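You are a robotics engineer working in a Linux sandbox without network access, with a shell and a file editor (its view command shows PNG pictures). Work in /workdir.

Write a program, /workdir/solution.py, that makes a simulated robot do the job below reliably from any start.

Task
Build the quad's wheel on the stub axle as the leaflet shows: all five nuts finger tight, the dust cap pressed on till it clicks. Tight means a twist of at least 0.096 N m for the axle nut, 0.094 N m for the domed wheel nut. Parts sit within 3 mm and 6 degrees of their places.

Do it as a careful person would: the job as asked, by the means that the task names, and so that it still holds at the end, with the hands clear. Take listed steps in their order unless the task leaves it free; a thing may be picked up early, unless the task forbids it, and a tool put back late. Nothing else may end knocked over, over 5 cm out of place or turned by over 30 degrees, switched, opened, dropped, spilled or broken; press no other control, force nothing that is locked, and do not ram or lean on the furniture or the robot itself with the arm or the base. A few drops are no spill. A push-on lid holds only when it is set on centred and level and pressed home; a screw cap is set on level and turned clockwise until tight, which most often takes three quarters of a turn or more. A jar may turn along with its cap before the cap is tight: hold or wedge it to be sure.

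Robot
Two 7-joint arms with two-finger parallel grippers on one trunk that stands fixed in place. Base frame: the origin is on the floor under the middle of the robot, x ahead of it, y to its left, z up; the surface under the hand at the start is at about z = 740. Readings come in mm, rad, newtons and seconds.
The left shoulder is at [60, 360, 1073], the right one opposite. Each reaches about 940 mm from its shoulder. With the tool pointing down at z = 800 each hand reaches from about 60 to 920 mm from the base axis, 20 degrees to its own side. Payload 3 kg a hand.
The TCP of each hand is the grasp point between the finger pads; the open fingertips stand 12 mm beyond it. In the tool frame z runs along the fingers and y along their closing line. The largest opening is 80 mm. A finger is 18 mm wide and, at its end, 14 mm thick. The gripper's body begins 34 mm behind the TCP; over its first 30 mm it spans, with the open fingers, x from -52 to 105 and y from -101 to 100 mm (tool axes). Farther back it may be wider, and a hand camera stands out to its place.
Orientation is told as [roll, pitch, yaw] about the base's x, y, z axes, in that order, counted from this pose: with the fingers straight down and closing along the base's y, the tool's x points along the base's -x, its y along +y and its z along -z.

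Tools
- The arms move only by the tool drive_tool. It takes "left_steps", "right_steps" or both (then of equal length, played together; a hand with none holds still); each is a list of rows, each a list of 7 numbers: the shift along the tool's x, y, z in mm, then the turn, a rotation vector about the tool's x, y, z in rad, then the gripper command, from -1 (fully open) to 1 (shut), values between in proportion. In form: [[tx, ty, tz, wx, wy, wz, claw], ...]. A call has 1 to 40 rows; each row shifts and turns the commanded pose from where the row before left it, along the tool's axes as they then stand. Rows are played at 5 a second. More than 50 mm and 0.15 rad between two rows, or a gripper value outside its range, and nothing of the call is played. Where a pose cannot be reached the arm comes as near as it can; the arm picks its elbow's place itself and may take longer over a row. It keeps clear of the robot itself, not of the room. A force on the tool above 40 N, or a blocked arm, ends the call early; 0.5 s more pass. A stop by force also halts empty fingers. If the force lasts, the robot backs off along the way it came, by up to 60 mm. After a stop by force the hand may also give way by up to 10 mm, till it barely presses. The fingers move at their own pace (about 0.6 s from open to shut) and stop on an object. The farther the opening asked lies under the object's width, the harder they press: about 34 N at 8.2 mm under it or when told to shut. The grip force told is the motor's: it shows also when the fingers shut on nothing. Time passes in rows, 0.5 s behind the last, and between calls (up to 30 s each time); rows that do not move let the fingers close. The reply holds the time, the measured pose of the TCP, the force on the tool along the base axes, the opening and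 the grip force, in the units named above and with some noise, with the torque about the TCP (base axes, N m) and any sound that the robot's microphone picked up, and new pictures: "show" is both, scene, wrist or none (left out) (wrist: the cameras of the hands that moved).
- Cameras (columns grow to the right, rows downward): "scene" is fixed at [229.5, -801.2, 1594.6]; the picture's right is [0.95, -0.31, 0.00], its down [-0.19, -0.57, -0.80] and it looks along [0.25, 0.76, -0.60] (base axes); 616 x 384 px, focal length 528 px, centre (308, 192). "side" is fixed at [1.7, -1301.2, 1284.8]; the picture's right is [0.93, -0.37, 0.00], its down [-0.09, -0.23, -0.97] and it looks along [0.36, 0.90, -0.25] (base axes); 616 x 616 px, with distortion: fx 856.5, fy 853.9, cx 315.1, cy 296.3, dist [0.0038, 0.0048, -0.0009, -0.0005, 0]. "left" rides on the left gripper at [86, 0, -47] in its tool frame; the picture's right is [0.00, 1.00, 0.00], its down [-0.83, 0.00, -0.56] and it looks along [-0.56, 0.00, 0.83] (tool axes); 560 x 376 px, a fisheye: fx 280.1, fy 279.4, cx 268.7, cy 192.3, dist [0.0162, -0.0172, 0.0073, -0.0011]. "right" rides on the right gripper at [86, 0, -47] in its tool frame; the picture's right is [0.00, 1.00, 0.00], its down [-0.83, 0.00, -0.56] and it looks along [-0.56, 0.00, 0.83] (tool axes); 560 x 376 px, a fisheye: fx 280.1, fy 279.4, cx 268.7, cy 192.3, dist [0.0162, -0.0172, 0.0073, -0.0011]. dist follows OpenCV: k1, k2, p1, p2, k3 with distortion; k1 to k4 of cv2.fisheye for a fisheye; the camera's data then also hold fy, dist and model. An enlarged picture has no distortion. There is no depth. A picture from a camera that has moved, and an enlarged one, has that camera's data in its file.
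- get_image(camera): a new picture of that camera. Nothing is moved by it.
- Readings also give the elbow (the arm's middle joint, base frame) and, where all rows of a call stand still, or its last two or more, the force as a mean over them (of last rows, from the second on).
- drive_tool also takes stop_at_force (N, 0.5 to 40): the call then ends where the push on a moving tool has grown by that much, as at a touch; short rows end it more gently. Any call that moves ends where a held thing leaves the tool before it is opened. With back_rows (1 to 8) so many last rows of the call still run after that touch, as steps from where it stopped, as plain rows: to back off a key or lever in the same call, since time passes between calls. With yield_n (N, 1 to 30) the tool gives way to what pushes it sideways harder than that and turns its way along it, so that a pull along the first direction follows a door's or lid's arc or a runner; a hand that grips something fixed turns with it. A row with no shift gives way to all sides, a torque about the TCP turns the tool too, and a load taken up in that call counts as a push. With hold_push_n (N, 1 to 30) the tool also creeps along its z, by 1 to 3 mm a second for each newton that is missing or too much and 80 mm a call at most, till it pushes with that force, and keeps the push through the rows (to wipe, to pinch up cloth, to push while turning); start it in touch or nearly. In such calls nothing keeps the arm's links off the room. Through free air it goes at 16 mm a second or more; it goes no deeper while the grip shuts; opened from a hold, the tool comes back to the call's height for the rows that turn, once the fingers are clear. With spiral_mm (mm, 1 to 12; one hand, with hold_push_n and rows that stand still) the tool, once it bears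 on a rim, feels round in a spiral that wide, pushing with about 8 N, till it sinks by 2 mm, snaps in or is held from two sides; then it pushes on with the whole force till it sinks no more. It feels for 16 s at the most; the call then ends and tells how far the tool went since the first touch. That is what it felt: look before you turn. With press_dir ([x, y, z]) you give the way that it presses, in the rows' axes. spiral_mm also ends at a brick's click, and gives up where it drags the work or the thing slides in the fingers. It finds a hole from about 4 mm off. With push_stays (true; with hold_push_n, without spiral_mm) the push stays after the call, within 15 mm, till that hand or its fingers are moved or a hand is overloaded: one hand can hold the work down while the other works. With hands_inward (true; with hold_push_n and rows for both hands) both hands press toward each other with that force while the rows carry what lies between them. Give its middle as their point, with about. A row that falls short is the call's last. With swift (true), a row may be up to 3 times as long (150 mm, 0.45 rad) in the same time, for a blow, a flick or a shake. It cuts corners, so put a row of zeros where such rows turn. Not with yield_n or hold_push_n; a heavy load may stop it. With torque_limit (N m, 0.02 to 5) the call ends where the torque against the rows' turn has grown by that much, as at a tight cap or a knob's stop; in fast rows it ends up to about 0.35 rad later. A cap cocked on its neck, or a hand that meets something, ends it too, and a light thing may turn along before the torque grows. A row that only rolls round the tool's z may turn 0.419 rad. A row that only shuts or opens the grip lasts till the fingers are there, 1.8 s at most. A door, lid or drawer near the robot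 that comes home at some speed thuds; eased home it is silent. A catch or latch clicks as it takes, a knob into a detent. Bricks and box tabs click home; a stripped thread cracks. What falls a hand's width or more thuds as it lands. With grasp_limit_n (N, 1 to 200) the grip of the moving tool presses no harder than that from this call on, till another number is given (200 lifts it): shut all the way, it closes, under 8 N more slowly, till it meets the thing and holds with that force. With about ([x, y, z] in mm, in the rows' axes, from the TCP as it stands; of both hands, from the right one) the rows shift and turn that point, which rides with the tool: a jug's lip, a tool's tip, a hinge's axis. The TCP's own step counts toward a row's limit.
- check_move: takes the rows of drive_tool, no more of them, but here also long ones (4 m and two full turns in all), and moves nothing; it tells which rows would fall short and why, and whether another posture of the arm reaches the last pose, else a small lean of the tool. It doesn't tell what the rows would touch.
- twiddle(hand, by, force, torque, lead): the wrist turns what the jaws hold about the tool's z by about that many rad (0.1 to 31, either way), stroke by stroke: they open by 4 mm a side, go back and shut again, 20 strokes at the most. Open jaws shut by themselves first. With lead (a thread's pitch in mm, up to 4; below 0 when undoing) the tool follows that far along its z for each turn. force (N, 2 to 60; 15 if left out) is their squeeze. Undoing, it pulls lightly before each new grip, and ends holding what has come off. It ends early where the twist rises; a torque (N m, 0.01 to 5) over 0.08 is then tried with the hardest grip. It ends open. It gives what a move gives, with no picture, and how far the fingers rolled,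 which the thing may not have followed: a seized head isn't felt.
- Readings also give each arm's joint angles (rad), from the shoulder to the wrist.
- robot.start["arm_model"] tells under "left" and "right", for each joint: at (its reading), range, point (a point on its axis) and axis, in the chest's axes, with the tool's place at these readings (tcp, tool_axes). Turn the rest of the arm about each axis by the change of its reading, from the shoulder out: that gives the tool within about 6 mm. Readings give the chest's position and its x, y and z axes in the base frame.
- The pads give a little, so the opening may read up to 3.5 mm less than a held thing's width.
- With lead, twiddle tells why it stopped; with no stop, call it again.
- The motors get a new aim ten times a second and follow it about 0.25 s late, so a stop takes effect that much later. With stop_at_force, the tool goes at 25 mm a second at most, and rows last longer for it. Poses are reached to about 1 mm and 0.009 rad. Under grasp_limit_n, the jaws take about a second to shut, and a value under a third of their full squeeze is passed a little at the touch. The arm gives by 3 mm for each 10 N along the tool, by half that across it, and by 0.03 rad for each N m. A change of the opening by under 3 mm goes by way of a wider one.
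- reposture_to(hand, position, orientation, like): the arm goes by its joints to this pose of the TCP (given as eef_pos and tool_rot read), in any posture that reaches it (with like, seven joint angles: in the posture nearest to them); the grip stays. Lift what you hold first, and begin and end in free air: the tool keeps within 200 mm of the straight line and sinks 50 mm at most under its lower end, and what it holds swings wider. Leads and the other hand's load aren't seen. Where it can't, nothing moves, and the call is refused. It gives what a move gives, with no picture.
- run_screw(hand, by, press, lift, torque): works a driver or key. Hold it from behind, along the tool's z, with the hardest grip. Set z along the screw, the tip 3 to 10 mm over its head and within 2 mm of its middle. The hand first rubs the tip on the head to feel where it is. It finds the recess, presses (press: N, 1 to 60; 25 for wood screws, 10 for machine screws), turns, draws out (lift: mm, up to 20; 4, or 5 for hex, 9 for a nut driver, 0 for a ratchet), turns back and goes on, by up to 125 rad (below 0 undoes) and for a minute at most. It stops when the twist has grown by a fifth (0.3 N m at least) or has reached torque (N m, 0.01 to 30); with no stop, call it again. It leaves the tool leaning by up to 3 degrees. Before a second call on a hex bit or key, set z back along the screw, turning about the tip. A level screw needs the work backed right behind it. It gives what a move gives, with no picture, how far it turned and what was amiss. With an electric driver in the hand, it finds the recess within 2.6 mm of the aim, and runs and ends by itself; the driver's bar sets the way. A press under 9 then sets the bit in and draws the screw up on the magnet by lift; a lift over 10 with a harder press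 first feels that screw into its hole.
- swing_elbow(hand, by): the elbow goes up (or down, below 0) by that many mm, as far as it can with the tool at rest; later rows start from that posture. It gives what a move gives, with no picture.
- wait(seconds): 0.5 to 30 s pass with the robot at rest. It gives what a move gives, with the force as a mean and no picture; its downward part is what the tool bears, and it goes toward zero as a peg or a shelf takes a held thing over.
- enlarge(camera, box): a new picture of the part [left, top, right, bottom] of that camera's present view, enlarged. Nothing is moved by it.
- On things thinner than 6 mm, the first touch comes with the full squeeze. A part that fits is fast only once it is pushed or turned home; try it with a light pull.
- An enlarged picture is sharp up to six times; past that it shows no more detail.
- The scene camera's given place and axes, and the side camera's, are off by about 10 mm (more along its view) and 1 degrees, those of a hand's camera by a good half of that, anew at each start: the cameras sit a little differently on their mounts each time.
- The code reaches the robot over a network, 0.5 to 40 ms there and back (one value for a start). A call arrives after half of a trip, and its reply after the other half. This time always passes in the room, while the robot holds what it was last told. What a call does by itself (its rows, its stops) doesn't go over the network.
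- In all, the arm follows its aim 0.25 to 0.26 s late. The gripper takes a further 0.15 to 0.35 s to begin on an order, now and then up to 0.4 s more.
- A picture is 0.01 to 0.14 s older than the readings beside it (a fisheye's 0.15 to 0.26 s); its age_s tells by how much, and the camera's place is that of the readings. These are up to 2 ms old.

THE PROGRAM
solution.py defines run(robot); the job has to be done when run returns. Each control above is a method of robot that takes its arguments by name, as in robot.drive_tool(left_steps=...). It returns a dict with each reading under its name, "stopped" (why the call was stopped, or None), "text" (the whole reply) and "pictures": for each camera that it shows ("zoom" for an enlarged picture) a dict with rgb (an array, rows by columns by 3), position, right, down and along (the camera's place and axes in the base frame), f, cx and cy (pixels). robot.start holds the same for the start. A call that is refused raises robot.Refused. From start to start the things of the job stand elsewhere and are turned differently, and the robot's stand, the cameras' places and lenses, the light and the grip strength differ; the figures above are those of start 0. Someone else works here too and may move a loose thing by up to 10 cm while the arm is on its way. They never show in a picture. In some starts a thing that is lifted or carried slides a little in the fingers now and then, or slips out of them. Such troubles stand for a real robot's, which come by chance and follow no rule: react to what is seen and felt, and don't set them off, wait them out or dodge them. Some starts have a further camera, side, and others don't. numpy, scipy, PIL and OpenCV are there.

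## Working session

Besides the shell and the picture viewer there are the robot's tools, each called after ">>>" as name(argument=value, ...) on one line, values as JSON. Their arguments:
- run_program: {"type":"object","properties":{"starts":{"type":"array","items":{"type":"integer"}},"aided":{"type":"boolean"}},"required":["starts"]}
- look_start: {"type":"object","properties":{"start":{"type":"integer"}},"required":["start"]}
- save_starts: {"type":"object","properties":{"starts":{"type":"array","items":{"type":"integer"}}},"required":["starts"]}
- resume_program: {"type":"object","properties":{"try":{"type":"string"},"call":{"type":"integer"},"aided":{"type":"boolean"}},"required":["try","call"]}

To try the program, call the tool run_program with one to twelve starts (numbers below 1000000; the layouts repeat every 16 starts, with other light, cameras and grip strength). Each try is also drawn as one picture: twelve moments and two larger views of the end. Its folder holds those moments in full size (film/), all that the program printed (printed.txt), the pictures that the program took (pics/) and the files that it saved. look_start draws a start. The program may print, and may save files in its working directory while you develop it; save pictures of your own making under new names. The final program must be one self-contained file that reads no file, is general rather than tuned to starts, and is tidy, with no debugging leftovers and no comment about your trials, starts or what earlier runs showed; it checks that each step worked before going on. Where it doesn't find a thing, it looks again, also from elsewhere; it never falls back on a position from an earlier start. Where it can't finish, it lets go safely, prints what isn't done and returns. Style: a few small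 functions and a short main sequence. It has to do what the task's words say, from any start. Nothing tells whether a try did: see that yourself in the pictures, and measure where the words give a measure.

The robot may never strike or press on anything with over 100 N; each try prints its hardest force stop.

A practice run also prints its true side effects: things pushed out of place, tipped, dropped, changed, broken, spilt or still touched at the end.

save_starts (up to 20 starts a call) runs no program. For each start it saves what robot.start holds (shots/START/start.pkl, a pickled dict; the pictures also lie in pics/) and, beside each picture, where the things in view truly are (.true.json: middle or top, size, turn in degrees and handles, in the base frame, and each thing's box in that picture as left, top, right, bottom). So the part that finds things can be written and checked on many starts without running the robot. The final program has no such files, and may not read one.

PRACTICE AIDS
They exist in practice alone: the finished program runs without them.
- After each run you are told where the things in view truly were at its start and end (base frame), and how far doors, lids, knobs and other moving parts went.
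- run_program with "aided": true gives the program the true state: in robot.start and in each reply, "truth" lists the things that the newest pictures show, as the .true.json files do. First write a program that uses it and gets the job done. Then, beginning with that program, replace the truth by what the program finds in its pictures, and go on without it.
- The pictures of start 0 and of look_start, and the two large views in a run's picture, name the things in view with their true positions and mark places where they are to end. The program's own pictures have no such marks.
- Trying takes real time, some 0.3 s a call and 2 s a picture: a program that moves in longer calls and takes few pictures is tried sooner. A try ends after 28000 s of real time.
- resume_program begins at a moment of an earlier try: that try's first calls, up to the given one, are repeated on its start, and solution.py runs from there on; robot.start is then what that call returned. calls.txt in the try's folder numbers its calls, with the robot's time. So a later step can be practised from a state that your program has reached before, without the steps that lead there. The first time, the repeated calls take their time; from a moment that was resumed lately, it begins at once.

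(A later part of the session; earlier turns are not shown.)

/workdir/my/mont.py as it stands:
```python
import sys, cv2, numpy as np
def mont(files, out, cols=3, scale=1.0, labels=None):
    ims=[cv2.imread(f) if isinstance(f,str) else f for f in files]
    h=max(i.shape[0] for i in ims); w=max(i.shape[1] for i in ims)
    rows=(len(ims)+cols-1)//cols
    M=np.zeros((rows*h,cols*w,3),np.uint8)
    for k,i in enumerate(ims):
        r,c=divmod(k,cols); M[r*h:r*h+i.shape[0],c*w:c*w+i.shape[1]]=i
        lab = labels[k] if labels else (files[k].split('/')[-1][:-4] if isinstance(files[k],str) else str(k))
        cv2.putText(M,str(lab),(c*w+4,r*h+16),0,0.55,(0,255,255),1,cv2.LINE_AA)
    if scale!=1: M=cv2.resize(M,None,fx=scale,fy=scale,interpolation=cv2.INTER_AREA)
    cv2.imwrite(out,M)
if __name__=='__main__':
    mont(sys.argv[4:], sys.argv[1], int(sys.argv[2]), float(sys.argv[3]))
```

```bash
cd /workdir; cat src/e_bench.py src/f_work.py
```

```text
# ---------------------------------------------------------------- the bench: what lies where, and where a hand fits

CELL = 3.0                                      # the grain of the bench's map
BARE_AXLE, WITH_HUB, WITH_RIM, WITH_TYRE = (14, 84), (43, 84), (64, 84), (109, 95)     # radius and height
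LEANS = (0, 0.12, -0.12, 0.25, -0.25, 0.38, -0.38, 0.5, -0.5, 0.6, -0.6)


@dataclass(eq=False)
class Part:
    kind: Kind
    pose: np.ndarray


@dataclass
class Load:
    """A part in a hand."""
    kind: Kind
    offset: np.ndarray                          # its underside's middle, in tool axes
    turn: float                                 # its turn less the hand's
    width: float


@dataclass
class Grasp:
    hand: Hand
    tcp: np.ndarray
    yaw: float
    lean: np.ndarray
    width: float                                # the opening at which the fingers meet the part
    gap: float = 0.0                            # to the nearest thing in the way
    worth: float = 0.0

    def moved(self, pose, to):
        """The same grasp on the part at another pose."""
        turn = rot((to[3] - pose[3]) * UP)
        return Grasp(self.hand, to[:3] + turn @ (self.tcp - pose[:3]), self.yaw + to[3] - pose[3],
                     turn @ self.lean, self.width)


def opening(kind, width):
    """How far the fingers are open on their way to a part."""
    return max(0, width - 14) if kind.inside else width + 12


@lru_cache
def hand_outline(*widths):
    """Points on the gripper's body, the camera, the wrist and the fingers at these openings, in tool axes."""
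    def block(xs, ys, zs):
        return [(x, y, z) for x in xs for y in ys for z in zs]

    def pair(*ys):
        return [side * (width / 2 + y) for y in ys for side in (-1, 1) for width in widths]

    palm = np.linspace(-101, 101, 21)
    body = (block((-19, 19), palm, (-34,)) + block((-28, 28), palm[::4], (-110,))
            + block((-52, -30), (-17, 0, 17), (-47, -84)) + block((96,), (-13, 13), (-49,))
            + block((77, 110), (-13, 13), (-66,)) + [*ring(46, -113, 12)[:, :3], *ring(60, -200, 12)[:, :3]])
    fingers = (block((-9, 0, 9), pair(0, 7, 14), (TIP, 4, -5)) + block((-10, 10), pair(10, 21), (-15,))
               + block((-10, 10), pair(27), (-25,)))
    return np.array(body), np.array(fingers)


def studs(pose):
    return [pose[:3] + STUD_CIRCLE * heading(pose[3] + k * np.pi / 2) for k in range(4)]


class Bench:
    def __init__(self, left, right, plate):
        self.left, self.right, self.plate, self.axle = left, right, plate, plate[:3]
        self.due = {kind: kind.count for kind in KINDS}     # how many are still to be fitted
        self.parts = []                                     # the loose ones
        self.wheel, self.hub = BARE_AXLE, None              # what stands on the plate, and the hub's pose there
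        self.surveys = 0
        self.grid = level_grid(self.axle + [30, -90, 0], 540, CELL)

    def missing(self, kind):
        return self.due[kind] - sum(part.kind is kind for part in self.parts)

    def take_stock(self, views):
        """Lists the loose parts that the views show, the best matches first; bare steel is the least telling."""
        found = [(score + 0.1 * (kind.colour[0] != "steel"), Part(kind, pose))
                 for kind in KINDS if self.due[kind] for wide, tile, middle in views
                 for pose, score in sightings(wide if kind.radius > 40 else tile, kind, middle, 135) if score > 0.66]
        self.parts = []
        for score, part in sorted(found, key=lambda match: -match[0]):
            kind, pose = part.kind, part.pose
            on_plate = abs((pose[:3] - self.axle) @ rot(self.plate[3] * UP)).max() < 54 + kind.radius / 2
            taken = any(apart(pose, other.pose) < kind.radius + other.kind.radius - 4 for other in self.parts)
            if self.missing(kind) and not (on_plate or taken or apart(pose, self.axle) < self.wheel[0]):
                self.parts.append(part)

    def map_floor(self, views):
        """Notes how far each spot is from low and from tall foreign things, and from the bare table's end."""
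        bare = np.zeros(self.grid.shape[:2], bool)
        for wide, _, _ in views:
            seen = colours(wide, self.grid)
            bare |= seen["table"] | ndimage.binary_dilation(ndimage.binary_opening(seen["tape"], np.ones((17, 1))))
        for place, radius in [(self.axle, max(76, self.wheel[0]))] + [(p.pose, p.kind.radius) for p in self.parts]:
            bare |= np.linalg.norm(self.grid[..., :2] - place[:2], axis=2) < radius + 8
        bare = areas(ndimage.binary_opening(~ndimage.binary_opening(~bare, np.ones((3, 3))), np.ones((4, 4)))) > 8000
        things = ~bare & ~((np.cumsum(bare, 0) == 0) & (bare.sum(0) > 30))      # before the table is free air
        tall = areas(things) > 1200
        self.from_tall, self.from_low, self.from_edge = (
            ndimage.distance_transform_edt(~where, CELL) for where in (tall, things & ~tall, ~bare))

    def lookup(self, distances, points):
        cells = (points[..., :2] - self.grid[0, 0, :2]) / CELL
        return ndimage.map_coordinates(distances, np.moveaxis(cells, -1, 0), order=1, mode="nearest")

    def posts(self, without=(), wheel=None):
        """The known things as upright cylinders: x, y, radius, height."""
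        posts = [(*self.axle[:2], *(wheel or self.wheel)), (*self.axle[:2], 60, 13)]
        posts += [(*screw[:2], 14, 14) for screw in plate_screws(self.plate)]
        return posts + [(*p.pose[:2], p.kind.radius, p.kind.height) for p in self.parts if p not in without]

    def gaps(self, points, posts):
        """How far points are from everything but the table top."""
        x, y, radius, top = np.array(posts).T
        z = points[..., 2] - self.axle[2]
        level = np.hypot(points[..., :1] - x, points[..., 1:2] - y) - radius
        return np.min([np.maximum(level, z[..., None] - top).min(-1),
                       self.lookup(self.from_tall, points) + np.maximum(0, z - 140),
                       np.maximum(self.lookup(self.from_low, points), z - 25)], 0)

    def room(self, grasp, kind, posts):
        """The hand's least distance from anything in this grasp; none if it is out of reach."""
        if not grasp.hand.reaches(grasp.tcp, grasp.yaw, grasp.lean):
            return -np.inf
        R = attitude(grasp.yaw, grasp.lean)
        body, fingers = (grasp.tcp + points @ R.T for points in hand_outline(opening(kind, grasp.width), grasp.width))
        return min(self.gaps(np.vstack([body, fingers]), posts).min(), body[:, 2].min() - self.axle[2] - 5)

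    def grasp(self, hand, kind, pose, posts, leans=(0,)):
        """The roomiest way for this hand to take a part at a pose, leaning and turning as little as it can."""
        bearing, choices = hand.bearing(pose), []
        for yaw in nearest(pose[3], bearing, np.pi / 36) + np.arange(-40, 41) * np.pi / 36:
            squared = kind.period and kind is not LOWER_RIM     # fingers on the flats, or between the studs
            askew = abs(nearest(yaw - pose[3] - kind.period / 2, 0, kind.period)) if squared else 0
            for tilt in leans if askew < 0.28 else ():
                by_studs = kind is HUB and tilt != 0            # the boss is too low for leaning fingers
                middle = pose[:3] - by_studs * np.sign(tilt) * STUD_CIRCLE / np.sqrt(2) * heading(yaw)
                lean = lean_to(yaw, tilt)
                tcp = middle + (kind.tips + 9 * abs(np.sin(tilt))) * UP - TIP * attitude(yaw, lean)[:, 2]
                grasp = Grasp(hand, tcp, yaw, lean, 54.7 if by_studs else kind.width)
                grasp.gap = self.room(grasp, kind, posts)
                effort = abs(tilt) * (8 + 15 * abs(np.sin(yaw - bearing))) + 0.6 * abs(yaw - bearing + 0.3 * hand.sign)
                grasp.worth = 4 * min(grasp.gap, 5) + min(grasp.gap, 12) - effort - 15 * askew
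                choices.append(grasp)
        return max(choices, key=lambda choice: choice.worth)

    def wheel_by(self, kind):
        """The most that can stand on the plate when it is this kind's turn."""
        late = kind in (UPPER_RIM, DOMED_NUT, CAP)
        return max(self.wheel, WITH_TYRE if late else WITH_RIM if kind is TYRE else WITH_HUB)

    def free_spot(self, part, grasp):
        """A pose where this grasp can set the part down, and the left hand take it upright when its turn comes."""
        kind, spots = part.kind, self.grid[::3, ::3].reshape(-1, 3)
        posts = self.posts([part], self.wheel_by(kind))
        clear = np.minimum(self.gaps(spots, posts), self.lookup(self.from_edge, spots) - 15) - kind.radius
        worth = np.minimum(clear, 15 if kind.inside else 45) - 0.03 * np.linalg.norm(spots - part.pose[:3], axis=1)
        for spot in spots[clear > 5][np.argsort(-worth[clear > 5])]:
            turn = grasp.hand.bearing(spot) - grasp.hand.bearing(part.pose)
            pose = np.r_[spot, part.pose[3] + turn, 0, 0]
            if (self.left.reaches(spot + kind.tips * UP, spare=25) and apart(spot, part.pose) > 40
                    and self.room(grasp.moved(part.pose, pose), kind, self.posts([part])) > 6
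                    and self.grasp(self.left, kind, pose, posts).gap > 9):
                return pose
        raise Trouble(f"there is no free spot for the {kind.name}")


def areas(mask):
    """For each cell of a map, the area of the patch that it belongs to."""
    patches, _ = ndimage.label(mask)
    return np.bincount(patches.ravel())[patches] * mask * CELL ** 2

# ---------------------------------------------------------------- finding, taking and moving parts

CRUISE, CARRY = 175, 105                        # above the table: an empty hand's TCP, a carried part's underside
TILES = [(110, 230), (110, 30), (110, -170), (110, -370), (-110, -370), (-110, -170), (-110, 30), (-110, 230)]
VIEWPOINTS = [(0, 0, 330), (-25, 40, 310), (25, -40, 350)]      # each new survey shifts its tiles and its distance


def survey(bench):
    """Looks over the whole bench and lists the loose parts anew."""
    hand, views = bench.left, []
    *shift, distance = VIEWPOINTS[bench.surveys % len(VIEWPOINTS)]
    bench.surveys += 1
    hand.grip(80)
    hand.go(bench.axle + 280 * UP)
    middles = [bench.axle + [*np.add(tile, shift), 0] for tile in TILES]
    for middle in sorted(middles, key=lambda place: apart(place, hand.shoulder) < 580):
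        near = apart(middle, hand.shoulder) < 580
        for pose in [(0, -LENS_PITCH)] if near else [(-np.pi, LENS_PITCH), (-np.pi, 0.85)]:
            if hand.point_camera(middle, distance, *pose):
                break
        TAG[0] = "wide"; wide = hand.look(middle, 400); TAG[0] = "tile"  # dev
        views.append((wide, hand.look(middle, 165), middle))
    hand.go(bench.axle + 280 * UP)
    hand.straighten()
    bench.take_stock(views)
    bench.map_floor(views)
    say(bench, "survey: missing", [k.name for k in KINDS if bench.missing(k)])  # dev


def park(bench, hand):
    hand.rise(bench.axle[2] + CRUISE)
    hand.go(hand.home, nearest(0, hand.bearing(hand.home), 2 * np.pi), rest=0)


def approach(bench, grasp, above):
    """Takes the empty hand from on high to a pose over a grasp; it turns where there is room for that."""
    hand, high = grasp.hand, bench.axle[2] + CRUISE
    other = bench.right if hand is bench.left else bench.left
    if apart(other.tcp, other.home) > 20:
        park(bench, other)
    hand.rise(high)
    if abs(grasp.yaw - hand.yaw) > 0.3 or hand.lean @ hand.lean > 0.01:
        station = [*bench.axle[:2], high] if hand is bench.left else hand.home
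        hand.go(station, hand.yaw + hand.bearing(station) - hand.bearing(hand.tcp), rest=0)
        hand.straighten()
        hand.roll(grasp.yaw + hand.bearing(station) - hand.bearing(grasp.tcp))
    hand.go([*grasp.tcp[:2], high], grasp.yaw, grasp.lean, rest=0)
    hand.go(grasp.tcp + above * UP, grasp.yaw, grasp.lean, step=25, rest=3)


def take(bench, part, grasp):
    """Looks at the part from close by, grips it and lifts it."""
    hand, kind = grasp.hand, part.kind
    hand.rise(bench.axle[2] + CRUISE)
    hand.grip(opening(kind, grasp.width))
    approach(bench, grasp, max(62 - kind.tips, 40))
    TAG[0] = "hover " + kind.name  # dev
    pose, share = fit([hand.look(part.pose[:3] + kind.height / 2 * UP, kind.radius + 12)], kind, part.pose, reach=2.5)
    say(bench, "hover", kind.name, hand.side, pose[:2], pose[:4] - part.pose[:4], round(share, 2), "gap", round(grasp.gap, 1), "lean", round(np.linalg.norm(grasp.lean), 2), truth_near(bench, pose))  # dev
    if share < 0.7:
        raise Trouble(f"the {kind.name} is no longer where it was seen")
    grasp, part.pose = grasp.moved(part.pose, pose), pose
    hand.go([*grasp.tcp[:2], bench.axle[2] + TIP + max(kind.height + 6, 34)], grasp.yaw, grasp.lean, step=12, rest=0)
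    if hand.lower(grasp.tcp + UP, 5, grasp.lean):
        raise Trouble(f"the fingers met something on their way to the {kind.name}")
    hand.trim(grasp.tcp, grasp.yaw, grasp.lean)
    hand.grip(grasp.width + 12 if kind.inside else 0)
    if abs(hand.width - grasp.width) > 3.5:
        say(bench, "width", hand.width)  # dev
        hand.grip(opening(kind, grasp.width))
        raise Trouble(f"the fingers missed the {kind.name}")
    hand.load = Load(kind, (pose[:3] - hand.tcp) @ hand.R * [1, 0, 1], pose[3] - hand.yaw, hand.width)
    bench.parts.remove(part)
    hand.rise(hand.tcp[2] + 10, step=6)
    hand.rise(hand.tcp[2] + CARRY - 10)


def held_pose(hand):
    return np.r_[hand.tcp + hand.R @ hand.load.offset, hand.yaw + hand.load.turn, 0, 0]


def carry(bench, hand, place, yaw, lean=(0, 0, 0)):
    """Brings the held part's underside to a place, from above; returns the TCP that this takes."""
    tcp = place - attitude(yaw, lean) @ hand.load.offset
    hand.rise(hand.tcp[2] + bench.axle[2] + CARRY - held_pose(hand)[2])
    hand.go([*tcp[:2], hand.tcp[2]], hand.yaw + hand.bearing(tcp) - hand.bearing(hand.tcp), lean, step=30, rest=0)
    hand.go([*tcp[:2], hand.tcp[2]], yaw, lean, rest=0)
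    hand.go(tcp + UP, yaw, lean, step=20)
    hand.trim(tcp, yaw, lean)
    return tcp


def release(hand):
    hand.grip(opening(hand.load.kind, hand.load.width + 1))


def set_down(bench, hand, pose):
    """Puts the held part on the table at a pose."""
    turn = pose[3] - held_pose(hand)[3]
    lean = rot(turn * UP) @ hand.lean
    hand.lower(carry(bench, hand, pose[:3] + 8 * UP, hand.yaw + turn, lean) - 13 * UP, 5, lean, step=2)
    bench.parts.append(Part(hand.load.kind, np.r_[held_pose(hand)[:2], pose[2], held_pose(hand)[3:]]))
    release(hand)
    hand.rise(hand.tcp[2] + 30, step=12)


def ferry(bench, part):
    """Moves a part to where the left hand can take it upright; a neighbour that hems it in goes first."""
    def best_grasp(part, without):
        return max((bench.grasp(hand, part.kind, part.pose, bench.posts(without), LEANS)
                    for hand in (bench.left, bench.right)), key=lambda grasp: grasp.worth)

    grasp = best_grasp(part, [part])
    if grasp.gap < 3:
        neighbours = [(other, best_grasp(other, [other])) for other in bench.parts
                      if other is not part and apart(other.pose, part.pose) < other.kind.radius + 110]
        part, grasp = max([(part, grasp)] + [choice for choice in neighbours if choice[1].gap > 3],
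                          key=lambda choice: best_grasp(part, [part, choice[0]]).gap)
    if grasp.gap < 1:
        raise Trouble(f"no hand can get at the {part.kind.name}")
    spot = bench.free_spot(part, grasp)
    take(bench, part, grasp)
    set_down(bench, grasp.hand, spot)


def direct_grasp(bench, part, wheel=None):
    """The left hand's upright grasp on a part, beside that wheel; it has no gap where the part lies under it."""
    grasp = bench.grasp(bench.left, part.kind, part.pose, bench.posts([part], wheel))
    grasp.gap = min(grasp.gap, apart(part.pose, bench.axle) - (wheel or bench.wheel)[0] - part.kind.radius)
    return grasp


def fetch(bench, kind):
    """Ends with a part of this kind upright in the left hand."""
    for _ in range(4):
        choices = [(part, direct_grasp(bench, part)) for part in bench.parts if part.kind is kind]
        if not choices:
            raise Trouble(f"no {kind.name} was found")
        part, grasp = max(choices, key=lambda choice: choice[1].gap)
        if grasp.gap > 4:
            return take(bench, part, grasp)
        ferry(bench, part)
    raise Trouble(f"the {kind.name} could not be brought within reach")


def clear_wheel_room(bench):
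    """Moves aside the parts that the growing wheel would cover or hem in."""
    for part in list(bench.parts):
        wheel = bench.wheel_by(part.kind)
        if part in bench.parts and apart(part.pose, bench.axle) < 220 and direct_grasp(bench, part, wheel).gap < 4:
            ferry(bench, part)


def free_hands(bench):
    """After trouble: whatever a hand still holds goes back on the table, and the hands go up."""
    for hand in (bench.left, bench.right):
        if hand.load and abs(hand.width - hand.load.width) < 3:
            part, grasp = Part(hand.load.kind, held_pose(hand)), Grasp(hand, hand.tcp, hand.yaw, hand.lean, hand.width)
            set_down(bench, hand, bench.free_spot(part, grasp))
        hand.load = None
        hand.rise(bench.axle[2] + CRUISE, step=15)
```

```bash
cd /workdir; cat src/g_build.py my/dev.py; cat my/rs.py; cat my/cc.py; cat my/ld.py
```

```text
# ---------------------------------------------------------------- building the wheel

ENTRY = 87                                      # a part's underside just over the axle's tip
STROKE = 5 * np.pi / 3                          # five flats of a nut: nearly all that the wrist can roll
TIGHT = 0.24                                    # N m; well over what is asked, for the readings are noisy
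HUB_TOP = replace(HUB, edges=HUB.edges[1:])     # what still shows of the hub under the rims


def look_at_wheel(bench, height, radius):
    """Two pictures, from either side, of what is on the axle at this height."""
    hand, views = bench.left, []
    hand.rise(bench.axle[2] + 135, step=15)
    for side in (-1, 1):
        hand.go(bench.axle + 150 * UP + hand.R @ [-25, 55 * side, 0], rest=3)
        TAG[0] = f"wheel {height}"  # dev
        views.append(hand.look(bench.axle + height * UP, radius))
    return views


def inspect(bench, views, kind, pose):
    found, share = best_fit(views, kind, pose[:3], free=(0, 1, 2, 3))
    say(bench, "inspect", kind.name, found[:3] - pose[:3], round(share, 2), truth_near(bench, pose, 5)[-3:])  # dev
    return found


def bring(bench, place, yaw):
    """Holds the fetched part upright at a place over the wheel; returns the TCP that this takes."""
    hand, load = bench.left, bench.left.load
    tcp = carry(bench, hand, place, yaw)
    TAG[0] = "held " + load.kind.name  # dev
    pose, share = fit([hand.look(place + load.kind.height / 2 * UP, min(load.kind.radius, 70) + 12)], load.kind, held_pose(hand))
    say(bench, "held", load.kind.name, (pose[:3] - held_pose(hand)[:3]) @ hand.R, round(pose[3] - held_pose(hand)[3], 2), round(share, 2), "w", hand.width, truth_near(bench, pose, 5)[-1:])  # dev
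    return tcp


def easy_yaw(hand, place, turn=None):
    """A yaw near the present one that leaves the wrist room; with `turn`, one a quarter turn or so from that."""
    yaw = np.clip(hand.yaw - hand.bearing(hand.tcp), -2.6, 1.0) + hand.bearing(place)
    return yaw if turn is None else nearest(turn, yaw, np.pi / 2)


def sink(bench, tcp, depth):
    """Lowers the held part till its underside is at that height, feeling round where it catches on an edge."""
    hand = bench.left
    end = np.r_[tcp[:2], hand.tcp[2] - held_pose(hand)[2] + bench.axle[2] + depth]
    for feel in (True, True, False):
        hand.lower(end - UP, 6)
        say(bench, "sink", hand.tcp - end, hand.force)  # dev
        if hand.tcp[2] < end[2] + 2:
            return
        if feel:
            hand.drive([[0] * 6] * 2, hold_push_n=6, spiral_mm=3)
            say(bench, "spiral", hand.tcp - end, hand.force, CALLS[-1][-1][:170])  # dev
    raise Trouble(f"the {hand.load.kind.name} did not go down")


def slide_on(bench, kind, seat, depth):
    fetch(bench, kind)
    sink(bench, bring(bench, bench.axle + ENTRY * UP, easy_yaw(bench.left, bench.axle)), depth)
    release(bench.left)
    bench.due[kind] -= 1
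    return inspect(bench, look_at_wheel(bench, seat + kind.height, kind.radius + 12), kind, bench.axle + seat * UP)


def find_hub(bench):
    views = look_at_wheel(bench, 75, 55)
    bench.hub = inspect(bench, views, HUB_TOP, bench.axle + 28 * UP)
    return views


def lay_on(bench, kind, seat, depth):
    hand = bench.left
    fetch(bench, kind)
    turn = bench.hub[3] + (np.pi / 4 if kind is TYRE else -hand.load.turn)
    sink(bench, bring(bench, np.r_[bench.hub[:2], bench.axle[2] + ENTRY], easy_yaw(hand, bench.hub, turn)), depth)
    hand.grip(10.5) if kind is LOWER_RIM else release(hand)
    bench.due[kind] -= 1
    views = look_at_wheel(bench, 70, 75)
    bench.hub = inspect(bench, views, HUB_TOP, bench.axle + 28 * UP)
    inspect(bench, views, kind, np.r_[bench.hub[:2], bench.axle[2] + seat])


def start_nut(bench, kind, place, start):
    """Sets a nut on its thread and turns it till a light pull shows that it has caught."""
    hand, first = bench.left, bench.left.bearing(place) + 1.85
    fetch(bench, kind)
    tcp = bring(bench, np.r_[place[:2], bench.axle[2] + ENTRY], first)
    for _ in range(3):
        sink(bench, tcp, start)
        hand.roll(first - STROKE, hold_push_n=3, torque_limit=0.1)
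        say(bench, "first", held_pose(hand)[2] - bench.axle[2], hand.yaw - first, hand.force, CALLS[-1][-1][:170])  # dev
        if hand.move(hand.tcp + 4 * UP, step=1, stop_at_force=3):
            say(bench, "caught", held_pose(hand)[2] - bench.axle[2], hand.force)  # dev
            return
        hand.roll(first)
    raise Trouble(f"the {kind.name} did not catch its thread")


def regrip(hand, kind, tcp, yaw, squeeze, within):
    hand.grip(kind.width + 6.5)
    hand.roll(yaw)
    hand.trim(tcp, yaw, within=within)
    hand.grip(kind.width - squeeze)
    if abs(hand.width - kind.width) > 3:
        raise Trouble(f"the fingers missed the {kind.name}")


def tighten(hand, kind):
    """Turns on in small steps till the wrist feels the twist of a tight nut; tells whether it came."""
    T = []  # dev
    for _ in range(24):
        hand.drive([[0, 0, 0, 0, 0, 0.03], [0] * 6])
        T.append(hand.twist)  # dev
        if hand.twist > TIGHT or hand.width < kind.width - 1.8:
            break
    NOTES.append(f"   twists {T} w {hand.width} z {hand.tcp[2] - 752:.1f} F {hand.force}")  # dev
    return hand.twist > TIGHT


def run_down(bench, kind, place, lowest):
    """Turns a started nut down in strokes with a light grip, then tight; the fingertips stay above `lowest`."""
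    hand, first = bench.left, bench.left.bearing(place) + 1.85
    tips = hand.tcp[2] - TIP - bench.axle[2]
    for _ in range(14):
        tips = max(tips - 1.4, lowest + 0.7)
        tcp = np.r_[place[:2], bench.axle[2] + tips + TIP]
        regrip(hand, kind, tcp, first, 3, 0.9)
        stopped = hand.roll(first - STROKE, torque_limit=0.07)
        say(bench, "stroke", hand.tcp - tcp, round(tips, 1), round(hand.yaw - first, 2), hand.width, hand.twist, hand.force, CALLS[-1][-1][:70])  # dev
        if stopped:
            regrip(hand, kind, tcp - 0.7 * UP, nearest(hand.yaw, first - 2, np.pi / 3), kind.width, 0.45)
            if tighten(hand, kind):
                return hand.grip(kind.width + 6.5)
    raise Trouble(f"the {kind.name} did not come tight")


def screw_on(bench, kind, place, start, seat, lowest):
    start_nut(bench, kind, place, start)
    bench.due[kind] -= 1
    run_down(bench, kind, place, lowest)
    views = find_hub(bench)
    place = min(studs(bench.hub) + [bench.axle], key=lambda stud: apart(stud, place))
    inspect(bench, views, kind, np.r_[place[:2], bench.axle[2] + seat])


def press_cap(bench):
    hand = bench.left
    fetch(bench, CAP)
    tcp = bring(bench, np.r_[bench.hub[:2], bench.axle[2] + ENTRY], easy_yaw(hand, bench.hub, bench.hub[3] + np.pi / 4))
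    hand.heard = ""
    sink(bench, tcp, 69)
    release(hand)
    bench.due[CAP] -= 1
    say(bench, "cap down", hand.heard)  # dev
    hand.rise(bench.axle[2] + 102 + TIP)
    hand.grip(0)
    top = np.r_[bench.hub[:2], bench.axle[2] + 100 + TIP]
    hand.trim(top, within=1)
    hand.move(top - 15 * UP, step=1.5, stop_at_force=25)
    say(bench, "press", hand.tcp - bench.axle - TIP * UP, hand.force, CALLS[-1][-1][:100], hand.heard)  # dev
    hand.rise(top[2] + 20)
    hand.grip(80)
    inspect(bench, look_at_wheel(bench, 85, 40), CAP, np.r_[bench.hub[:2], bench.axle[2] + 69])


def attempt(bench, step, *what):
    for tries_left in (2, 1, 0):
        try:
            return step(bench, *what)
        except Trouble as trouble:
            say(bench, "TROUBLE", trouble, CALLS[-1][-1])  # dev
            free_hands(bench)
            if not tries_left:
                raise
            survey(bench)


def run(robot):
    left, right = Hand(robot, "left"), Hand(robot, "right")
    right.go(right.home, 0)
    TAG[0] = "cal"  # dev
    plate = calibrate(left, find_plate(left, 740), 10)
    bench = Bench(left, right, plate)
    park(bench, left)
    TAG[0] = "calR"  # dev
    calibrate(right, plate, 0.1)
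    park(bench, right)
    survey(bench)
    attempt(bench, slide_on, COLLAR, 20, 42)
    attempt(bench, slide_on, BEARING, 28, 42)
    attempt(bench, slide_on, TUBE, 38, 38)
    attempt(bench, clear_wheel_room)
    attempt(bench, slide_on, HUB, 28, 28)
    bench.wheel = WITH_HUB
    attempt(bench, slide_on, BEARING, 58, 68)
    attempt(bench, screw_on, AXLE_NUT, bench.axle, 78, 68.5, 74.2)
    attempt(bench, lay_on, LOWER_RIM, 43, 60.5)
    bench.wheel = WITH_RIM
    attempt(bench, lay_on, TYRE, 36, 36)
    bench.wheel = WITH_TYRE
    attempt(bench, lay_on, UPPER_RIM, 65, 65)
    finish(bench, bench.hub[3], (0, 2, 1, 3))


def finish(bench, turn, order):
    for k in order:
        bench.hub[3] = turn = nearest(bench.hub[3], turn, np.pi / 2)
        attempt(bench, screw_on, DOMED_NUT, studs(bench.hub)[k], 75, 68, 88)
    attempt(bench, press_cap)
    park(bench, bench.left)


# ---- dev only
import pickle
np.set_printoptions(precision=2,suppress=True,linewidth=170)
LOG=[]; CALLS=[]; TAG=[""]; TRUTH={}
_look=Hand.look
class _Spy:
    def __init__(s,robot): s.r=robot; s.start=robot.start; s.t=0; s.last=robot.start; s.Refused=robot.Refused; s.truth=[]
    def __getattr__(s,k):
        f=getattr(s.r,k)
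        def g(**a):
            s.last=f(**a); s.t=s.last.get("t",s.t)
            if k=="enlarge": s.truth=s.last.get("truth") or []
            else:
                ex=" | ".join(l for l in s.last["text"].split("\n") if l and not l.startswith(("left_","right_","t:","chest","left joints","right joints")))
                CALLS.append((k,{x:(y if "steps" not in x else (len(y),np.sum(y,0).round(2).tolist())) for x,y in a.items()},TAG[0],{x:y for x,y in s.last.items() if x not in ("pictures","text")},ex))
            return s.last
        return g
def look(self,place,radius):
    v=_look(self,place,radius); r=self.robot.last; pic=dict(r["pictures"]["zoom"]); pic["jpg"]=cv2.imencode(".png",pic.pop("rgb"))[1]
    LOG.append(dict(tag=TAG[0],pic=pic,tcp=self.tcp,width=self.width,error=self.error.copy(),place=np.array(place),truth=r.get("truth"),t=self.robot.t,side=self.side,shade=self.table_shade,load=self.load and (self.load.kind.name,self.load.offset,self.load.turn)))
    return v
Hand.look=look
NOTES=[]
def say(bench,*a):
    NOTES.append(" ".join(str(x) for x in (round(bench.left.robot.t),)+a))
def truth_near(bench,pose,r=12):
    return [(t["name"][-8:],t["centre"][:2],t["foot_top_z"][0]-740,t["yaw"],t["tilt"]) for t in bench.left.robot.truth if apart(t["centre"],pose)<r]
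def dump():
    pickle.dump(LOG,open("log.pkl","wb")); pickle.dump(CALLS,open("calls.pkl","wb")); open("notes.txt","w").write("\n".join(NOTES)+"\n")
_run=run
def run(robot):
    robot=_Spy(robot)
    try: _run(robot)
    finally: dump(); print("t",robot.t)

class _Start(dict):
    pass
ARM={"left":{"point":[[60,360,0]]},"right":{"point":[[60,-360,0]]}}
def setup(robot):
    robot=_Spy(robot); robot.start=dict(robot.start); robot.start.setdefault("arm_model",ARM); robot.start.setdefault("chest position",[0,0,1073.1])
    left,right=Hand(robot,"left"),Hand(robot,"right")
    left.error=np.array([-2.76,-1.94,3.88,-5.08,-8.3,4.84,0.8,2.54]); left.claw=1.0
    b=Bench(left,right,np.array([637.7,244.84,739.84,1.57]))
    return robot,b
import pickle,sys,numpy as np
np.set_printoptions(precision=1,suppress=True,linewidth=200)
C=pickle.load(open(f'/workdir/runs/{sys.argv[1]}/calls.pkl','rb')); t0,t1=float(sys.argv[2]),float(sys.argv[3]); st=int(sys.argv[4]) if len(sys.argv)>4 else 1
for i,(k,a,tag,r,ex) in enumerate(C):
    if t0<=r['t']<=t1 and i%st==0:
        side='right' if 'right_steps' in a or a.get('hand')=='right' else 'left'
        s=a.get(side+'_steps'); o={x:y for x,y in a.items() if 'steps' not in x}
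        print(f"{r['t']:.1f}",side[0],(s[0],s[1][:6],round(s[1][6]/s[0],2)) if s else k,o or '',np.array(r[side+'_eef_pos'])-[0,0,752],np.round(r[side+'_tool_rot'],2).tolist(),'w',r[side+'_width'],'g',r[side+'_gripper_force'],'F',r[side+'_ft_force'],'T',r[side+'_wrist_torque'][2],ex[:110])
import sys,pickle,cv2,numpy as np,importlib.util,glob
sys.path.insert(0,'/workdir/my')
from mont import mont
np.set_printoptions(precision=2,suppress=True,linewidth=170)
class S: pass
ns={'__name__':'ld'}
for f in sorted(glob.glob('/workdir/src/*.py')): exec(compile(open(f).read(),f,'exec'),ns)
globals().update({k:v for k,v in ns.items() if not k.startswith('__')})
def load(run):
    out=[]
    for e in pickle.load(open(glob.glob(f'/workdir/runs/{run}/log.pkl')[0],'rb')):
        h=S(); h.tcp=e['tcp']; h.width=e['width']; h.error=e['error']; h.table_shade=None; p=dict(e['pic']); p['rgb']=cv2.imdecode(p['jpg'],1)
        v=View(p,h); v.tag=e['tag']; v.place=e['place']; v.truth=e['truth']; v.t=e['t']; v.side=e['side']; out.append(v)
    for side,tag in (('left','cal'),('right','calR')):
        c=[v for v in out if v.side==side][1 if side=='left' else 0:][:6]
        if c:
            sh=table_shade(c)
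            for v in out:
                if v.side==side: v.table_shade=sh
    return out
def bgr(im,g=1.3): return np.clip(im[...,::-1]*g,0,255).astype(np.uint8)
```

```bash
cd /workdir; ls runs | tail -30; ls runs/022_start2; cat runs/022_start2/notes.txt | cut -c1-330; ls shots; ls my
```

```text
012_start14
012_start3
012_start6
012_start8
012_start9
013_start1
013_start12
013_start6
013_start9
014_start0
014_start13
014_start14
014_start8
015_start1
015_start6
015_start8
015_start9
016_start1
016_start12
016_start14
016_start6
017_start0
018_start0
019_start0
020_start0
021_start0
022_start13
022_start2
022_start3
022_start8
calls.pkl
calls.txt
film
film.png
log.pkl
notes.txt
pics
printed.txt
solution.py
CAL left [  2.74  -2.88  -0.13   8.67   1.43   2.22   0.94   1.79 637.86 245.08 739.76   1.57] 9 35 35.0 0.24
CAL right [ -2.07   1.7   -2.04  -8.36   2.14   0.69  -0.19  -0.75 638.61 244.96 739.76   1.57] 5 19 19.0 0.21
99 survey: missing []
132 hover brass collar left [766.43 240.44] [-0.06 -0.57  0.    0.  ] 0.96 gap 13.8 lean 0.0 [('s collar', [766.0, 240.0], 0.0, -161.0, 0)]
159 held brass collar [-0.06  0.2  -0.  ] 0.0 0.89 w 21.2 [('s collar', [638.0, 245.0], 87.0, -162.0, 0)]
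164 sink [ 0.24 -0.48 -1.4 ] [-0.1  0.5  0.7]
170 inspect brass collar [ 0.29  0.25 -0.35] 0.67 [('s collar', [638.0, 245.0], 20.0, -162.0, 0)]
178 hover wheel bearing left [507.41 245.54] [0.09 0.28 0.   0.  ] 0.95 gap 13.1 lean 0.0 [(' bearing', [508.0, 245.0], 0.0, 177.0, 0)]
195 held wheel bearing [-0.16  0.07 -0.  ] 0.0 0.79 w 30.4 [(' bearing', [638.0, 245.0], 87.0, -180.0, 0)]
198 sink [-0.69  0.23 24.1 ] [-0.1 -0.1  0.3]
216 spiral [-1.09  0.03 -9.3 ] [ 0.  -0.2  0.9] the left tool went since the first touch: [-0.8, 0.2, 0.0] | stopped in row 2 (left hand): it sank and bears again, or is held from two sides; the commanded pose is now t
216 sink [-1.09  0.03 -9.3 ] [ 0.  -0.2  0.9]
222 inspect wheel bearing [ 0.26 -0.2  -1.04] 0.73 [('s collar', [638.0, 245.0], 20.0, -162.0, 0), (' bearing', [638.0, 245.0], 28.0, -179.0, 0)]
229 hover distance tube left [461.1  354.73] [0.43 0.29 0.   0.  ] 0.93 gap 47.0 lean 0.0 [('nce tube', [461.0, 354.0], 0.0, 11.0, 0)]
242 held distance tube [-0.22  0.02  0.  ] 0.0 0.75 w 17.6 [(' bearing', [638.0, 245.0], 28.0, -179.0, 0)]
248 sink [-0.18 -0.09  0.1 ] [-0.2  0.7 -0.2]
254 inspect distance tube [ 0.32 -0.42 -0.87] 0.69 [('s collar', [638.0, 245.0], 20.0, -162.0, 0), ('nce tube', [638.0, 245.0], 38.0, 1.0, 0), (' bearing', [638.0, 245.0], 28.0, -179.0, 0)]
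264 hover domed nut left [750.62 176.64] [-0.36  0.21  0.    0.  ] 0.96 gap 21.0 lean 0.0 [('heel nut', [751.0, 177.0], 0.0, 9.0, 0)]
297 hover domed nut left [553.11 214.68] [ 0.8   0.31  0.   -0.03] 0.96 gap 6.0 lean 0.0 [('heel nut', [553.0, 214.0], 0.0, 86.0, 0)]
331 hover wheel hub left [516.84 -76.21] [-0.26  0.74  0.   -0.03] 0.82 gap 54.5 lean 0.0 [('heel hub', [517.0, -77.0], 0.0, -96.0, 0)]
344 held wheel hub [ 0.25 -0.1  -0.  ] 0.0 0.79 w 40.6 [('heel hub', [638.0, 244.0], 87.0, -63.0, 1)]
351 sink [-0.53 -0.15 -0.2 ] [-0.4  0.7 -0.4]
357 inspect wheel hub [ 0.34 -1.05 -1.09] 0.9 [('nce tube', [638.0, 245.0], 38.0, 1.0, 0), (' bearing', [638.0, 245.0], 28.0, -179.0, 0), ('heel hub', [638.0, 244.0], 28.0, -63.0, 0)]
366 hover wheel bearing left [471.57 191.37] [-0.16  0.49  0.    0.  ] 0.94 gap 23.0 lean 0.0 [(' bearing', [472.0, 191.0], 0.0, 24.0, 0)]
384 held wheel bearing [ 0.14  0.06 -0.  ] 0.0 0.74 w 30.4 [('heel hub', [638.0, 244.0], 28.0, -63.0, 0)]
386 sink [ 0.53 -0.78  8.1 ] [-0.1  0.2  0. ]
404 spiral [0.13 1.12 6.6 ] [-1.2 -0.1  6.2] the left tool went since the first touch: [-0.1, 0.7, -1.4]
404 sink [0.43 1.02 7.1 ] [-0.8 -0.1  2.7]
411 spiral [-2.17 -0.48  7.8 ] [1.1 1.4 0.9] the left tool went since the first touch: [-2.5, -1.5, 0.9] | stopped in row 2 (left hand): it sank and bears again, or is held from two sides; the commanded pose is now 
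412 sink [-1.37  0.12  8.1 ] [ 0.2 -0.2  0.7]
412 TROUBLE the wheel bearing did not go down stopped in row 3 (left hand): the force on the tool changed by as much as was asked; the commanded pose now lies on the row's line, as far along as the tool got
462 survey: missing []
488 hover wheel bearing left [758.   262.79] [-0.26  0.2   0.    0.  ] 0.96 gap 19.4 lean 0.0 [(' bearing', [759.0, 262.0], 0.0, 35.0, 0)]
504 held wheel bearing [-0.01  0.07  0.  ] 0.0 0.88 w 30.1 [('heel hub', [638.0, 244.0], 28.0, -63.0, 0)]
506 sink [-0.6   0.71  8.2 ] [ 0.7 -0.1 -0.5]
524 spiral [-2.2   0.31  4.1 ] [-0.1 -2.1  5.3] the left tool went since the first touch: [-2.4, -1.3, -4.0]
524 sink [-2.2   0.61  3.7 ] [ 1.5 -0.7  0.1]
530 spiral [0.4  0.71 3.6 ] [-0.7 -0.6  0.2] the left tool went since the first touch: [2.7, -0.2, 0.1] | stopped in row 2 (left hand): it sank and bears again, or is held from two sides; the commanded pose is now t
531 sink [0.6  0.51 3.6 ] [-1.8 -0.1  1. ]
531 TROUBLE the wheel bearing did not go down stopped in row 2 (left hand): the force on the tool changed by as much as was asked; the commanded pose now lies on the row's line, as far along as the tool got
581 survey: missing []
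607 hover wheel bearing left [758.18 263.35] [-0.71  0.29  0.    0.  ] 0.93 gap 20.1 lean 0.0 [(' bearing', [759.0, 263.0], 0.0, 31.0, 0)]
626 held wheel bearing [-0.31  0.13 -0.  ] 0.0 0.88 w 30.3 [('heel hub', [639.0, 246.0], 28.0, -59.0, 0)]
629 sink [ 0.36 -0.49  8.5 ] [-0.2 -0.1  0.9]
640 spiral [0.76 1.01 3.4 ] [-1.5 -1.   1.4] the left tool went since the first touch: [0.1, 1.3, -4.7] | stopped in row 2 (left hand): it sank and bears again, or is held from two sides; the commanded pose is now t
641 sink [0.86 0.81 3.5 ] [-1.2  0.2  1.5]
658 spiral [-2.24  1.01  1.6 ] [ 3.3 -5.   4.5] the left tool went since the first touch: [-2.9, 0.3, -2.1]
659 sink [-1.74  1.31  1.6 ] [0.3 0.4 0.8]
664 inspect wheel bearing [-0.81 -0.05  1.65] 0.26 [('nce tube', [638.0, 245.0], 38.0, -6.0, 0), (' bearing', [638.0, 245.0], 28.0, -171.0, 0), ('heel hub', [640.0, 248.0], 24.0, -51.0, 6)]
674 hover axle nut left [542.9  176.65] [ 0.4   0.02  0.   -0.27] 1.0 gap 17.1 lean 0.0 [('axle nut', [543.0, 176.0], 0.0, -15.0, 0)]
697 held axle nut [-1.22  0.25 -0.  ] -0.05 0.66 w 16.4 [('axle nut', [637.0, 246.0], 86.0, 64.0, 8)]
698 sink [-0.66  0.3   8.2 ] [-0.9  0.5  2.5]
715 spiral [-2.36 -0.1   8.3 ] [-0.8 -2.4  5.6] the left tool went since the first touch: [-2.0, -0.6, 0.0]
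716 sink [-2.26  0.8   8.6 ] [-0.5  0.   3.2]
732 spiral [-3.26  1.5   8.4 ] [-1.6 -4.2  7. ] the left tool went since the first touch: [-1.3, 0.8, -0.1]
733 sink [-2.46  1.7   8.7 ] [-0.2  0.3  2.2]
733 TROUBLE the axle nut did not go down stopped in row 3 (left hand): the force on the tool changed by as much as was asked; the commanded pose now lies on the row's line, as far along as the tool got
0
1
10
11
12
13
14
15
2
3
4
5
6
7
8
9
cal0.py
cal1.py
cal2.py
cal3.pkl
cal3.py
cal4.py
cal5.py
cal_full.npy
cal_s0.npy
cc.py
cl.py
core1.py
dev.py
geo.py
geo2.py
geo3.py
iz.py
lay.py
ld.py
lib0.py
m1.png
m2.png
mont.py
r1.py
r2.py
rs.py
show1.py
steps1.py
sv1.py
sv2.py
sv3.py
sv4.py
t1.py
t10.py
t11.py
t2.py
t3.py
t4.py
t5.py
t6.py
t7.py
t8.py
t9.py
vis0.py
```

View /workdir/start0/pics/000_scene.png

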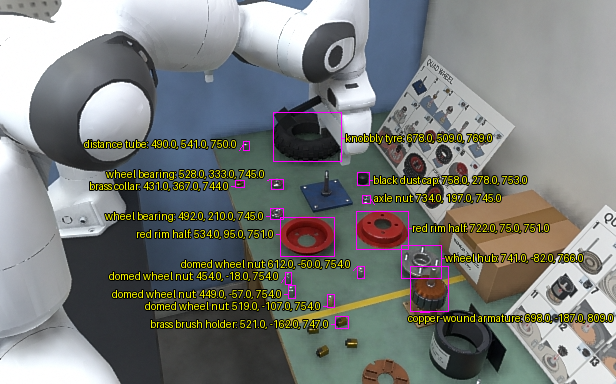

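```bash
cd /workdir; python3 my/cc.py 022_start2 340 413 | cut -c1-260
```

```text
341.9 l (12, [293.38, 170.29, 0.08, -0.0, -0.0, -0.57], 1.0)  [639.4 245.3 141. ] [-0.0, 0.0, -1.11] w 40.6 g 24.1 F [-0.1, -0.5, -2.0] T 0.01 
342.6 l (1, [0.57, -1.47, 0.01, -0.0, -0.0, -0.01], 1.0)  [637.7 245.  141.2] [0.0, -0.0, -1.1] w 40.6 g 23.9 F [-0.1, 0.0, -3.0] T 0.06 
343.6 l (2, [0.13, 0.11, 17.2, 0.0, 0.0, 0.0], 1.0)  [637.4 245.  123.1] [-0.0, 0.0, -1.1] w 40.6 g 23.9 F [-0.4, -0.3, -3.2] T 0.05 
344.5 l (2, [-0.05, 0.36, 0.08, -0.0, -0.0, 0.0], 1.0)  [637.4 245.2 123.4] [0.0, -0.0, -1.1] w 40.6 g 23.9 F [-0.4, 0.2, -2.1] T 0.0 
345.5 l (2, [-0.23, 0.35, 4.4, 0.0, 0.0, -0.0], 1.0) {'stop_at_force': 6} [637.9 245.  118.8] [-0.0, 0.0, -1.1] w 40.6 g 23.7 F [-0.3, 0.1, -2.7] T 0.02 
346.8 l (4, [0.15, 0.05, 13.8, -0.0, -0.0, 0.0], 1.0) {'stop_at_force': 6} [638.5 245.6 104.6] [0.0, -0.0, -1.1] w 40.6 g 24.2 F [0.3, 0.0, -2.2] T 0.02 
348.1 l (4, [-0.07, -0.84, 13.6, 0.0, 0.0, 0.0], 1.0) {'stop_at_force': 6} [638.  245.2  90.6] [-0.0, 0.0, -1.1] w 40.6 g 24.1 F [-0.8, 0.1, -2.7] T 0.04 
349.4 l (4, [0.02, -0.15, 13.6, -0.0, -0.0, -0.0], 1.0) {'stop_at_force': 6} [638.2 245.   77.5] [-0.0, 0.0, -1.1] w 40.6 g 24.2 F [1.0, 0.3, -3.1] T 0.01 
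350.8 l (4, [0.29, -0.24, 14.5, -0.0, -0.0, -0.0], 1.0) {'stop_at_force': 6} [637.3 245.   63.8] [0.0, -0.0, -1.1] w 40.6 g 23.6 F [-0.4, 0.7, -0.4] T 0.0 
352.1 l (2, [0.0, 0.0, 0.0, 0.0, 0.0, 0.0], -0.34)  [637.3 245.   63.9] [0.0, -0.0, -1.1] w 53.3 g 0.1 F [-0.3, -0.4, 0.0] T 0.02 
353.4 l (4, [-0.18, 0.12, -58.86, 0.0, 0.0, -0.0], -0.34)  [636.8 245.5 122.7] [0.0, -0.0, -1.1] w 53.3 g 0.0 F [0.4, 0.4, -0.8] T 0.0 
354.9 l (5, [-25.89, -54.22, -15.05, 0.0, 0.0, 0.0], -0.34)  [600.8 198.2 137.6] [0.0, -0.0, -1.1] w 53.3 g 0.1 F [0.6, 0.4, -0.3] T 0.02 
356.7 l (6, [-0.03, 109.3, -0.2, 0.0, 0.0, -0.0], -0.34)  [697.5 247.9 137. ] [0.0, 0.0, -1.1] w 53.3 g 0.0 F [0.1, 0.9, -0.1] T -0.03 
358.2 l (1, [0.13, 0.08, -25.76, 0.0, -0.0, 0.0], -0.34)  [698.  247.5 162.9] [0.0, 0.0, -1.1] w 53.3 g 0.1 F [0.0, -0.3, -0.8] T 0.0 
359.5 l (2, [0.0, 0.0, 0.0, 0.0, 0.0, 0.0], -0.1)  [697.9 247.5 163.3] [0.0, 0.0, -1.1] w 44.5 g 0.1 F [0.5, -0.8, -0.2] T -0.02 
360.2 l (1, [0.0, 0.0, 0.0, 0.0, -0.0, 0.0], -0.1)  [697.9 247.5 163.3] [0.0, 0.0, -1.1] w 44.5 g 0.0 F [1.3, -0.9, 0.1] T 0.01 
361.1 l (2, [24.89, -54.69, 0.51, 0.0, -0.01, 0.02], -0.1)  [638.9 245.1 163.1] [0.0, -0.0, -1.12] w 44.5 g 0.2 F [0.2, 1.1, -0.1] T -0.02 
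362.1 l (2, [0.0, 0.0, 0.0, 0.0, 0.0, -0.61], -0.1)  [637.8 245.  162.9] [-0.0, 0.0, -0.5] w 44.5 g 0.1 F [0.0, -0.5, -0.6] T 0.04 
363.6 l (5, [109.26, -135.92, 0.66, -0.01, -0.0, 0.2], -0.1)  [471.1 191.3 163.3] [0.01, -0.0, -0.71] w 44.5 g 0.1 F [-0.2, -0.1, 0.1] T -0.06 
365.7 l (8, [-0.45, -0.59, 101.53, 0.01, 0.01, -0.01], -0.1)  [470.2 191.7  60.4] [-0.01, 0.0, -0.7] w 44.5 g 0.1 F [-0.2, -0.1, -0.8] T -0.05 
366.9 l (3, [-1.33, 0.79, 26.63, -0.01, -0.0, 0.0], -0.1)  [472.2 191.3  33.6] [0.0, 0.0, -0.7] w 44.5 g 0.0 F [-0.2, 0.4, 0.0] T -0.03 
368.2 l (4, [0.52, -0.37, 13.83, 0.0, -0.0, 0.0], -0.1) {'stop_at_force': 5} [472.  191.2  19.4] [0.0, 0.0, -0.7] w 44.5 g 0.0 F [0.6, 0.6, 0.0] T -0.03 
369.5 l (4, [0.44, -0.16, 13.64, 0.0, -0.0, 0.0], -0.1) {'stop_at_force': 5} [471.6 191.4   6.6] [0.0, 0.0, -0.7] w 44.5 g 0.1 F [0.6, -0.4, -0.2] T -0.04 
370.4 l (2, [0.0, -0.04, 1.47, 0.0, 0.0, -0.0], -0.1)  [471.5 190.8   4.2] [-0.0, -0.0, -0.69] w 44.5 g 0.0 F [-0.7, -0.2, 0.4] T 0.01 
371.4 l (2, [0.25, 0.38, -0.45, -0.0, 0.0, 0.01], -0.1)  [471.8 191.9   5.4] [-0.0, -0.0, -0.7] w 44.5 g 0.1 F [0.2, -0.8, -0.2] T 0.01 
372.3 l (2, [-0.13, -0.44, 0.51, -0.0, 0.0, -0.0], -0.1)  [470.6 191.4   4.5] [0.01, 0.0, -0.69] w 44.5 g 0.0 F [0.3, 0.3, -0.1] T 0.01 
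373.2 l (2, [-0.61, 0.48, -0.21, 0.01, -0.0, 0.01], -0.1)  [471.9 190.9   4.7] [-0.0, -0.0, -0.7] w 44.5 g 0.1 F [0.4, -0.1, -0.9] T -0.05 
374.1 l (2, [0.44, 0.12, -0.05, -0.0, 0.0, -0.0], -0.1)  [472.4 192.    4.8] [0.0, 0.0, -0.69] w 44.5 g 0.0 F [1.1, -0.7, -0.5] T 0.0 
375.0 l (2, [0.19, -0.81, 0.02, 0.0, -0.0, 0.01], -0.1)  [471.1 191.5   5.1] [-0.0, -0.0, -0.7] w 44.5 g 0.1 F [-0.9, -0.1, -0.2] T -0.01 
375.9 l (2, [-0.36, 0.16, 0.27, -0.0, 0.0, -0.0], -0.1)  [471.2 191.5   5.1] [-0.0, -0.0, -0.7] w 44.5 g 0.0 F [-0.3, 0.1, -0.5] T 0.01 
377.8 l (2, [0.0, 0.0, 0.0, 0.0, 0.0, 0.0], 1.0)  [471.6 191.3   4.9] [-0.0, 0.0, -0.7] w 30.4 g 23.7 F [-0.8, 0.4, -0.6] T 0.0 
378.7 l (2, [0.03, -0.05, -10.0, -0.0, -0.0, -0.0], 1.0)  [471.5 191.5  14. ] [-0.0, 0.0, -0.7] w 30.4 g 23.9 F [-0.9, 0.2, -0.5] T -0.01 
380.0 l (4, [0.28, -0.47, -95.0, -0.0, -0.0, 0.0], 1.0)  [470.8 191.4 109.8] [-0.01, 0.0, -0.7] w 30.4 g 24.2 F [-0.9, 0.3, -0.5] T 0.02 
380.7 l (1, [0.0, -0.0, -0.1, -0.0, -0.0, -0.0], 1.0)  [471.  191.1 110.2] [-0.0, 0.0, -0.7] w 30.4 g 24.1 F [-0.6, 0.8, 0.3] T 0.03 
382.4 l (6, [-104.94, 140.19, -0.6, -0.0, -0.0, -0.19], 1.0)  [637.9 245.6 110.3] [0.0, -0.0, -0.51] w 30.4 g 24.1 F [-0.2, 0.4, -0.4] T -0.02 
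383.1 l (1, [-0.23, -0.47, -0.0, 0.0, 0.0, -0.0], 1.0)  [637.7 244.5 109.9] [0.0, 0.01, -0.5] w 30.4 g 23.9 F [-0.7, 0.6, -1.1] T 0.0 
384.1 l (2, [0.02, 0.55, 17.0, 0.0, -0.01, 0.01], 1.0)  [638.1 244.7  92.1] [0.0, -0.0, -0.51] w 30.4 g 23.7 F [-0.7, -0.2, -0.3] T 0.01 
385.1 l (2, [0.4, 0.21, 6.2, 0.0, 0.0, -0.0], 1.0) {'stop_at_force': 6} [638.2 245.8  86.6] [-0.0, 0.0, -0.51] w 30.3 g 23.8 F [0.9, -1.0, -0.3] T 0.01 
386.4 l (4, [-0.09, -0.76, 14.7, -0.0, -0.0, -0.0], 1.0) {'stop_at_force': 6} [638.4 244.3  81. ] [0.0, 0.0, -0.51] w 30.3 g 23.6 F [-0.1, 0.2, 0.0] T 0.01 stopped in row 4 (left hand): the force on the tool changed by as much as was asked; the commanded pose 
403.5 l (2, [0.0, 0.0, 0.0, 0.0, 0.0, 0.0], 1.0) {'hold_push_n': 6, 'spiral_mm': 3} [638.  246.2  79.5] [0.03, 0.0, -0.5] w 30.4 g 24.2 F [-1.2, -0.1, 6.2] T 0.0 the left tool went since the first touch: [-0.1, 0.7, -1.4]
404.5 l (2, [-0.45, -1.23, 7.57, 0.03, -0.0, 0.0], 1.0) {'stop_at_force': 6} [638.3 246.1  80. ] [0.02, -0.0, -0.51] w 30.4 g 24.0 F [-0.8, -0.1, 2.7] T 0.04 stopped in row 2 (left hand): the force on the tool changed by as much as was asked; the commanded pos
411.1 l (2, [0.0, 0.0, 0.0, 0.0, 0.0, 0.0], 1.0) {'hold_push_n': 6, 'spiral_mm': 3} [635.7 244.6  80.7] [0.02, -0.01, -0.52] w 30.4 g 23.4 F [1.1, 1.4, 0.9] T 0.0 the left tool went since the first touch: [-2.5, -1.5, 0.9] | stopped in row 2 (left hand): it sa
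412.2 l (3, [-1.61, 1.36, 8.83, 0.02, 0.01, -0.0], 1.0) {'stop_at_force': 6} [636.5 245.2  81. ] [0.01, -0.01, -0.52] w 30.4 g 23.7 F [0.2, -0.2, 0.7] T 0.0 stopped in row 3 (left hand): the force on the tool changed by as much as was asked; the commanded pose
413.0 l (1, [-0.17, 0.32, -28.9, -0.0, -0.0, -0.0], 1.0)  [635.3 244.8 108.9] [0.01, 0.0, -0.52] w 30.4 g 23.0 F [0.6, 0.0, -2.1] T -0.01 
```

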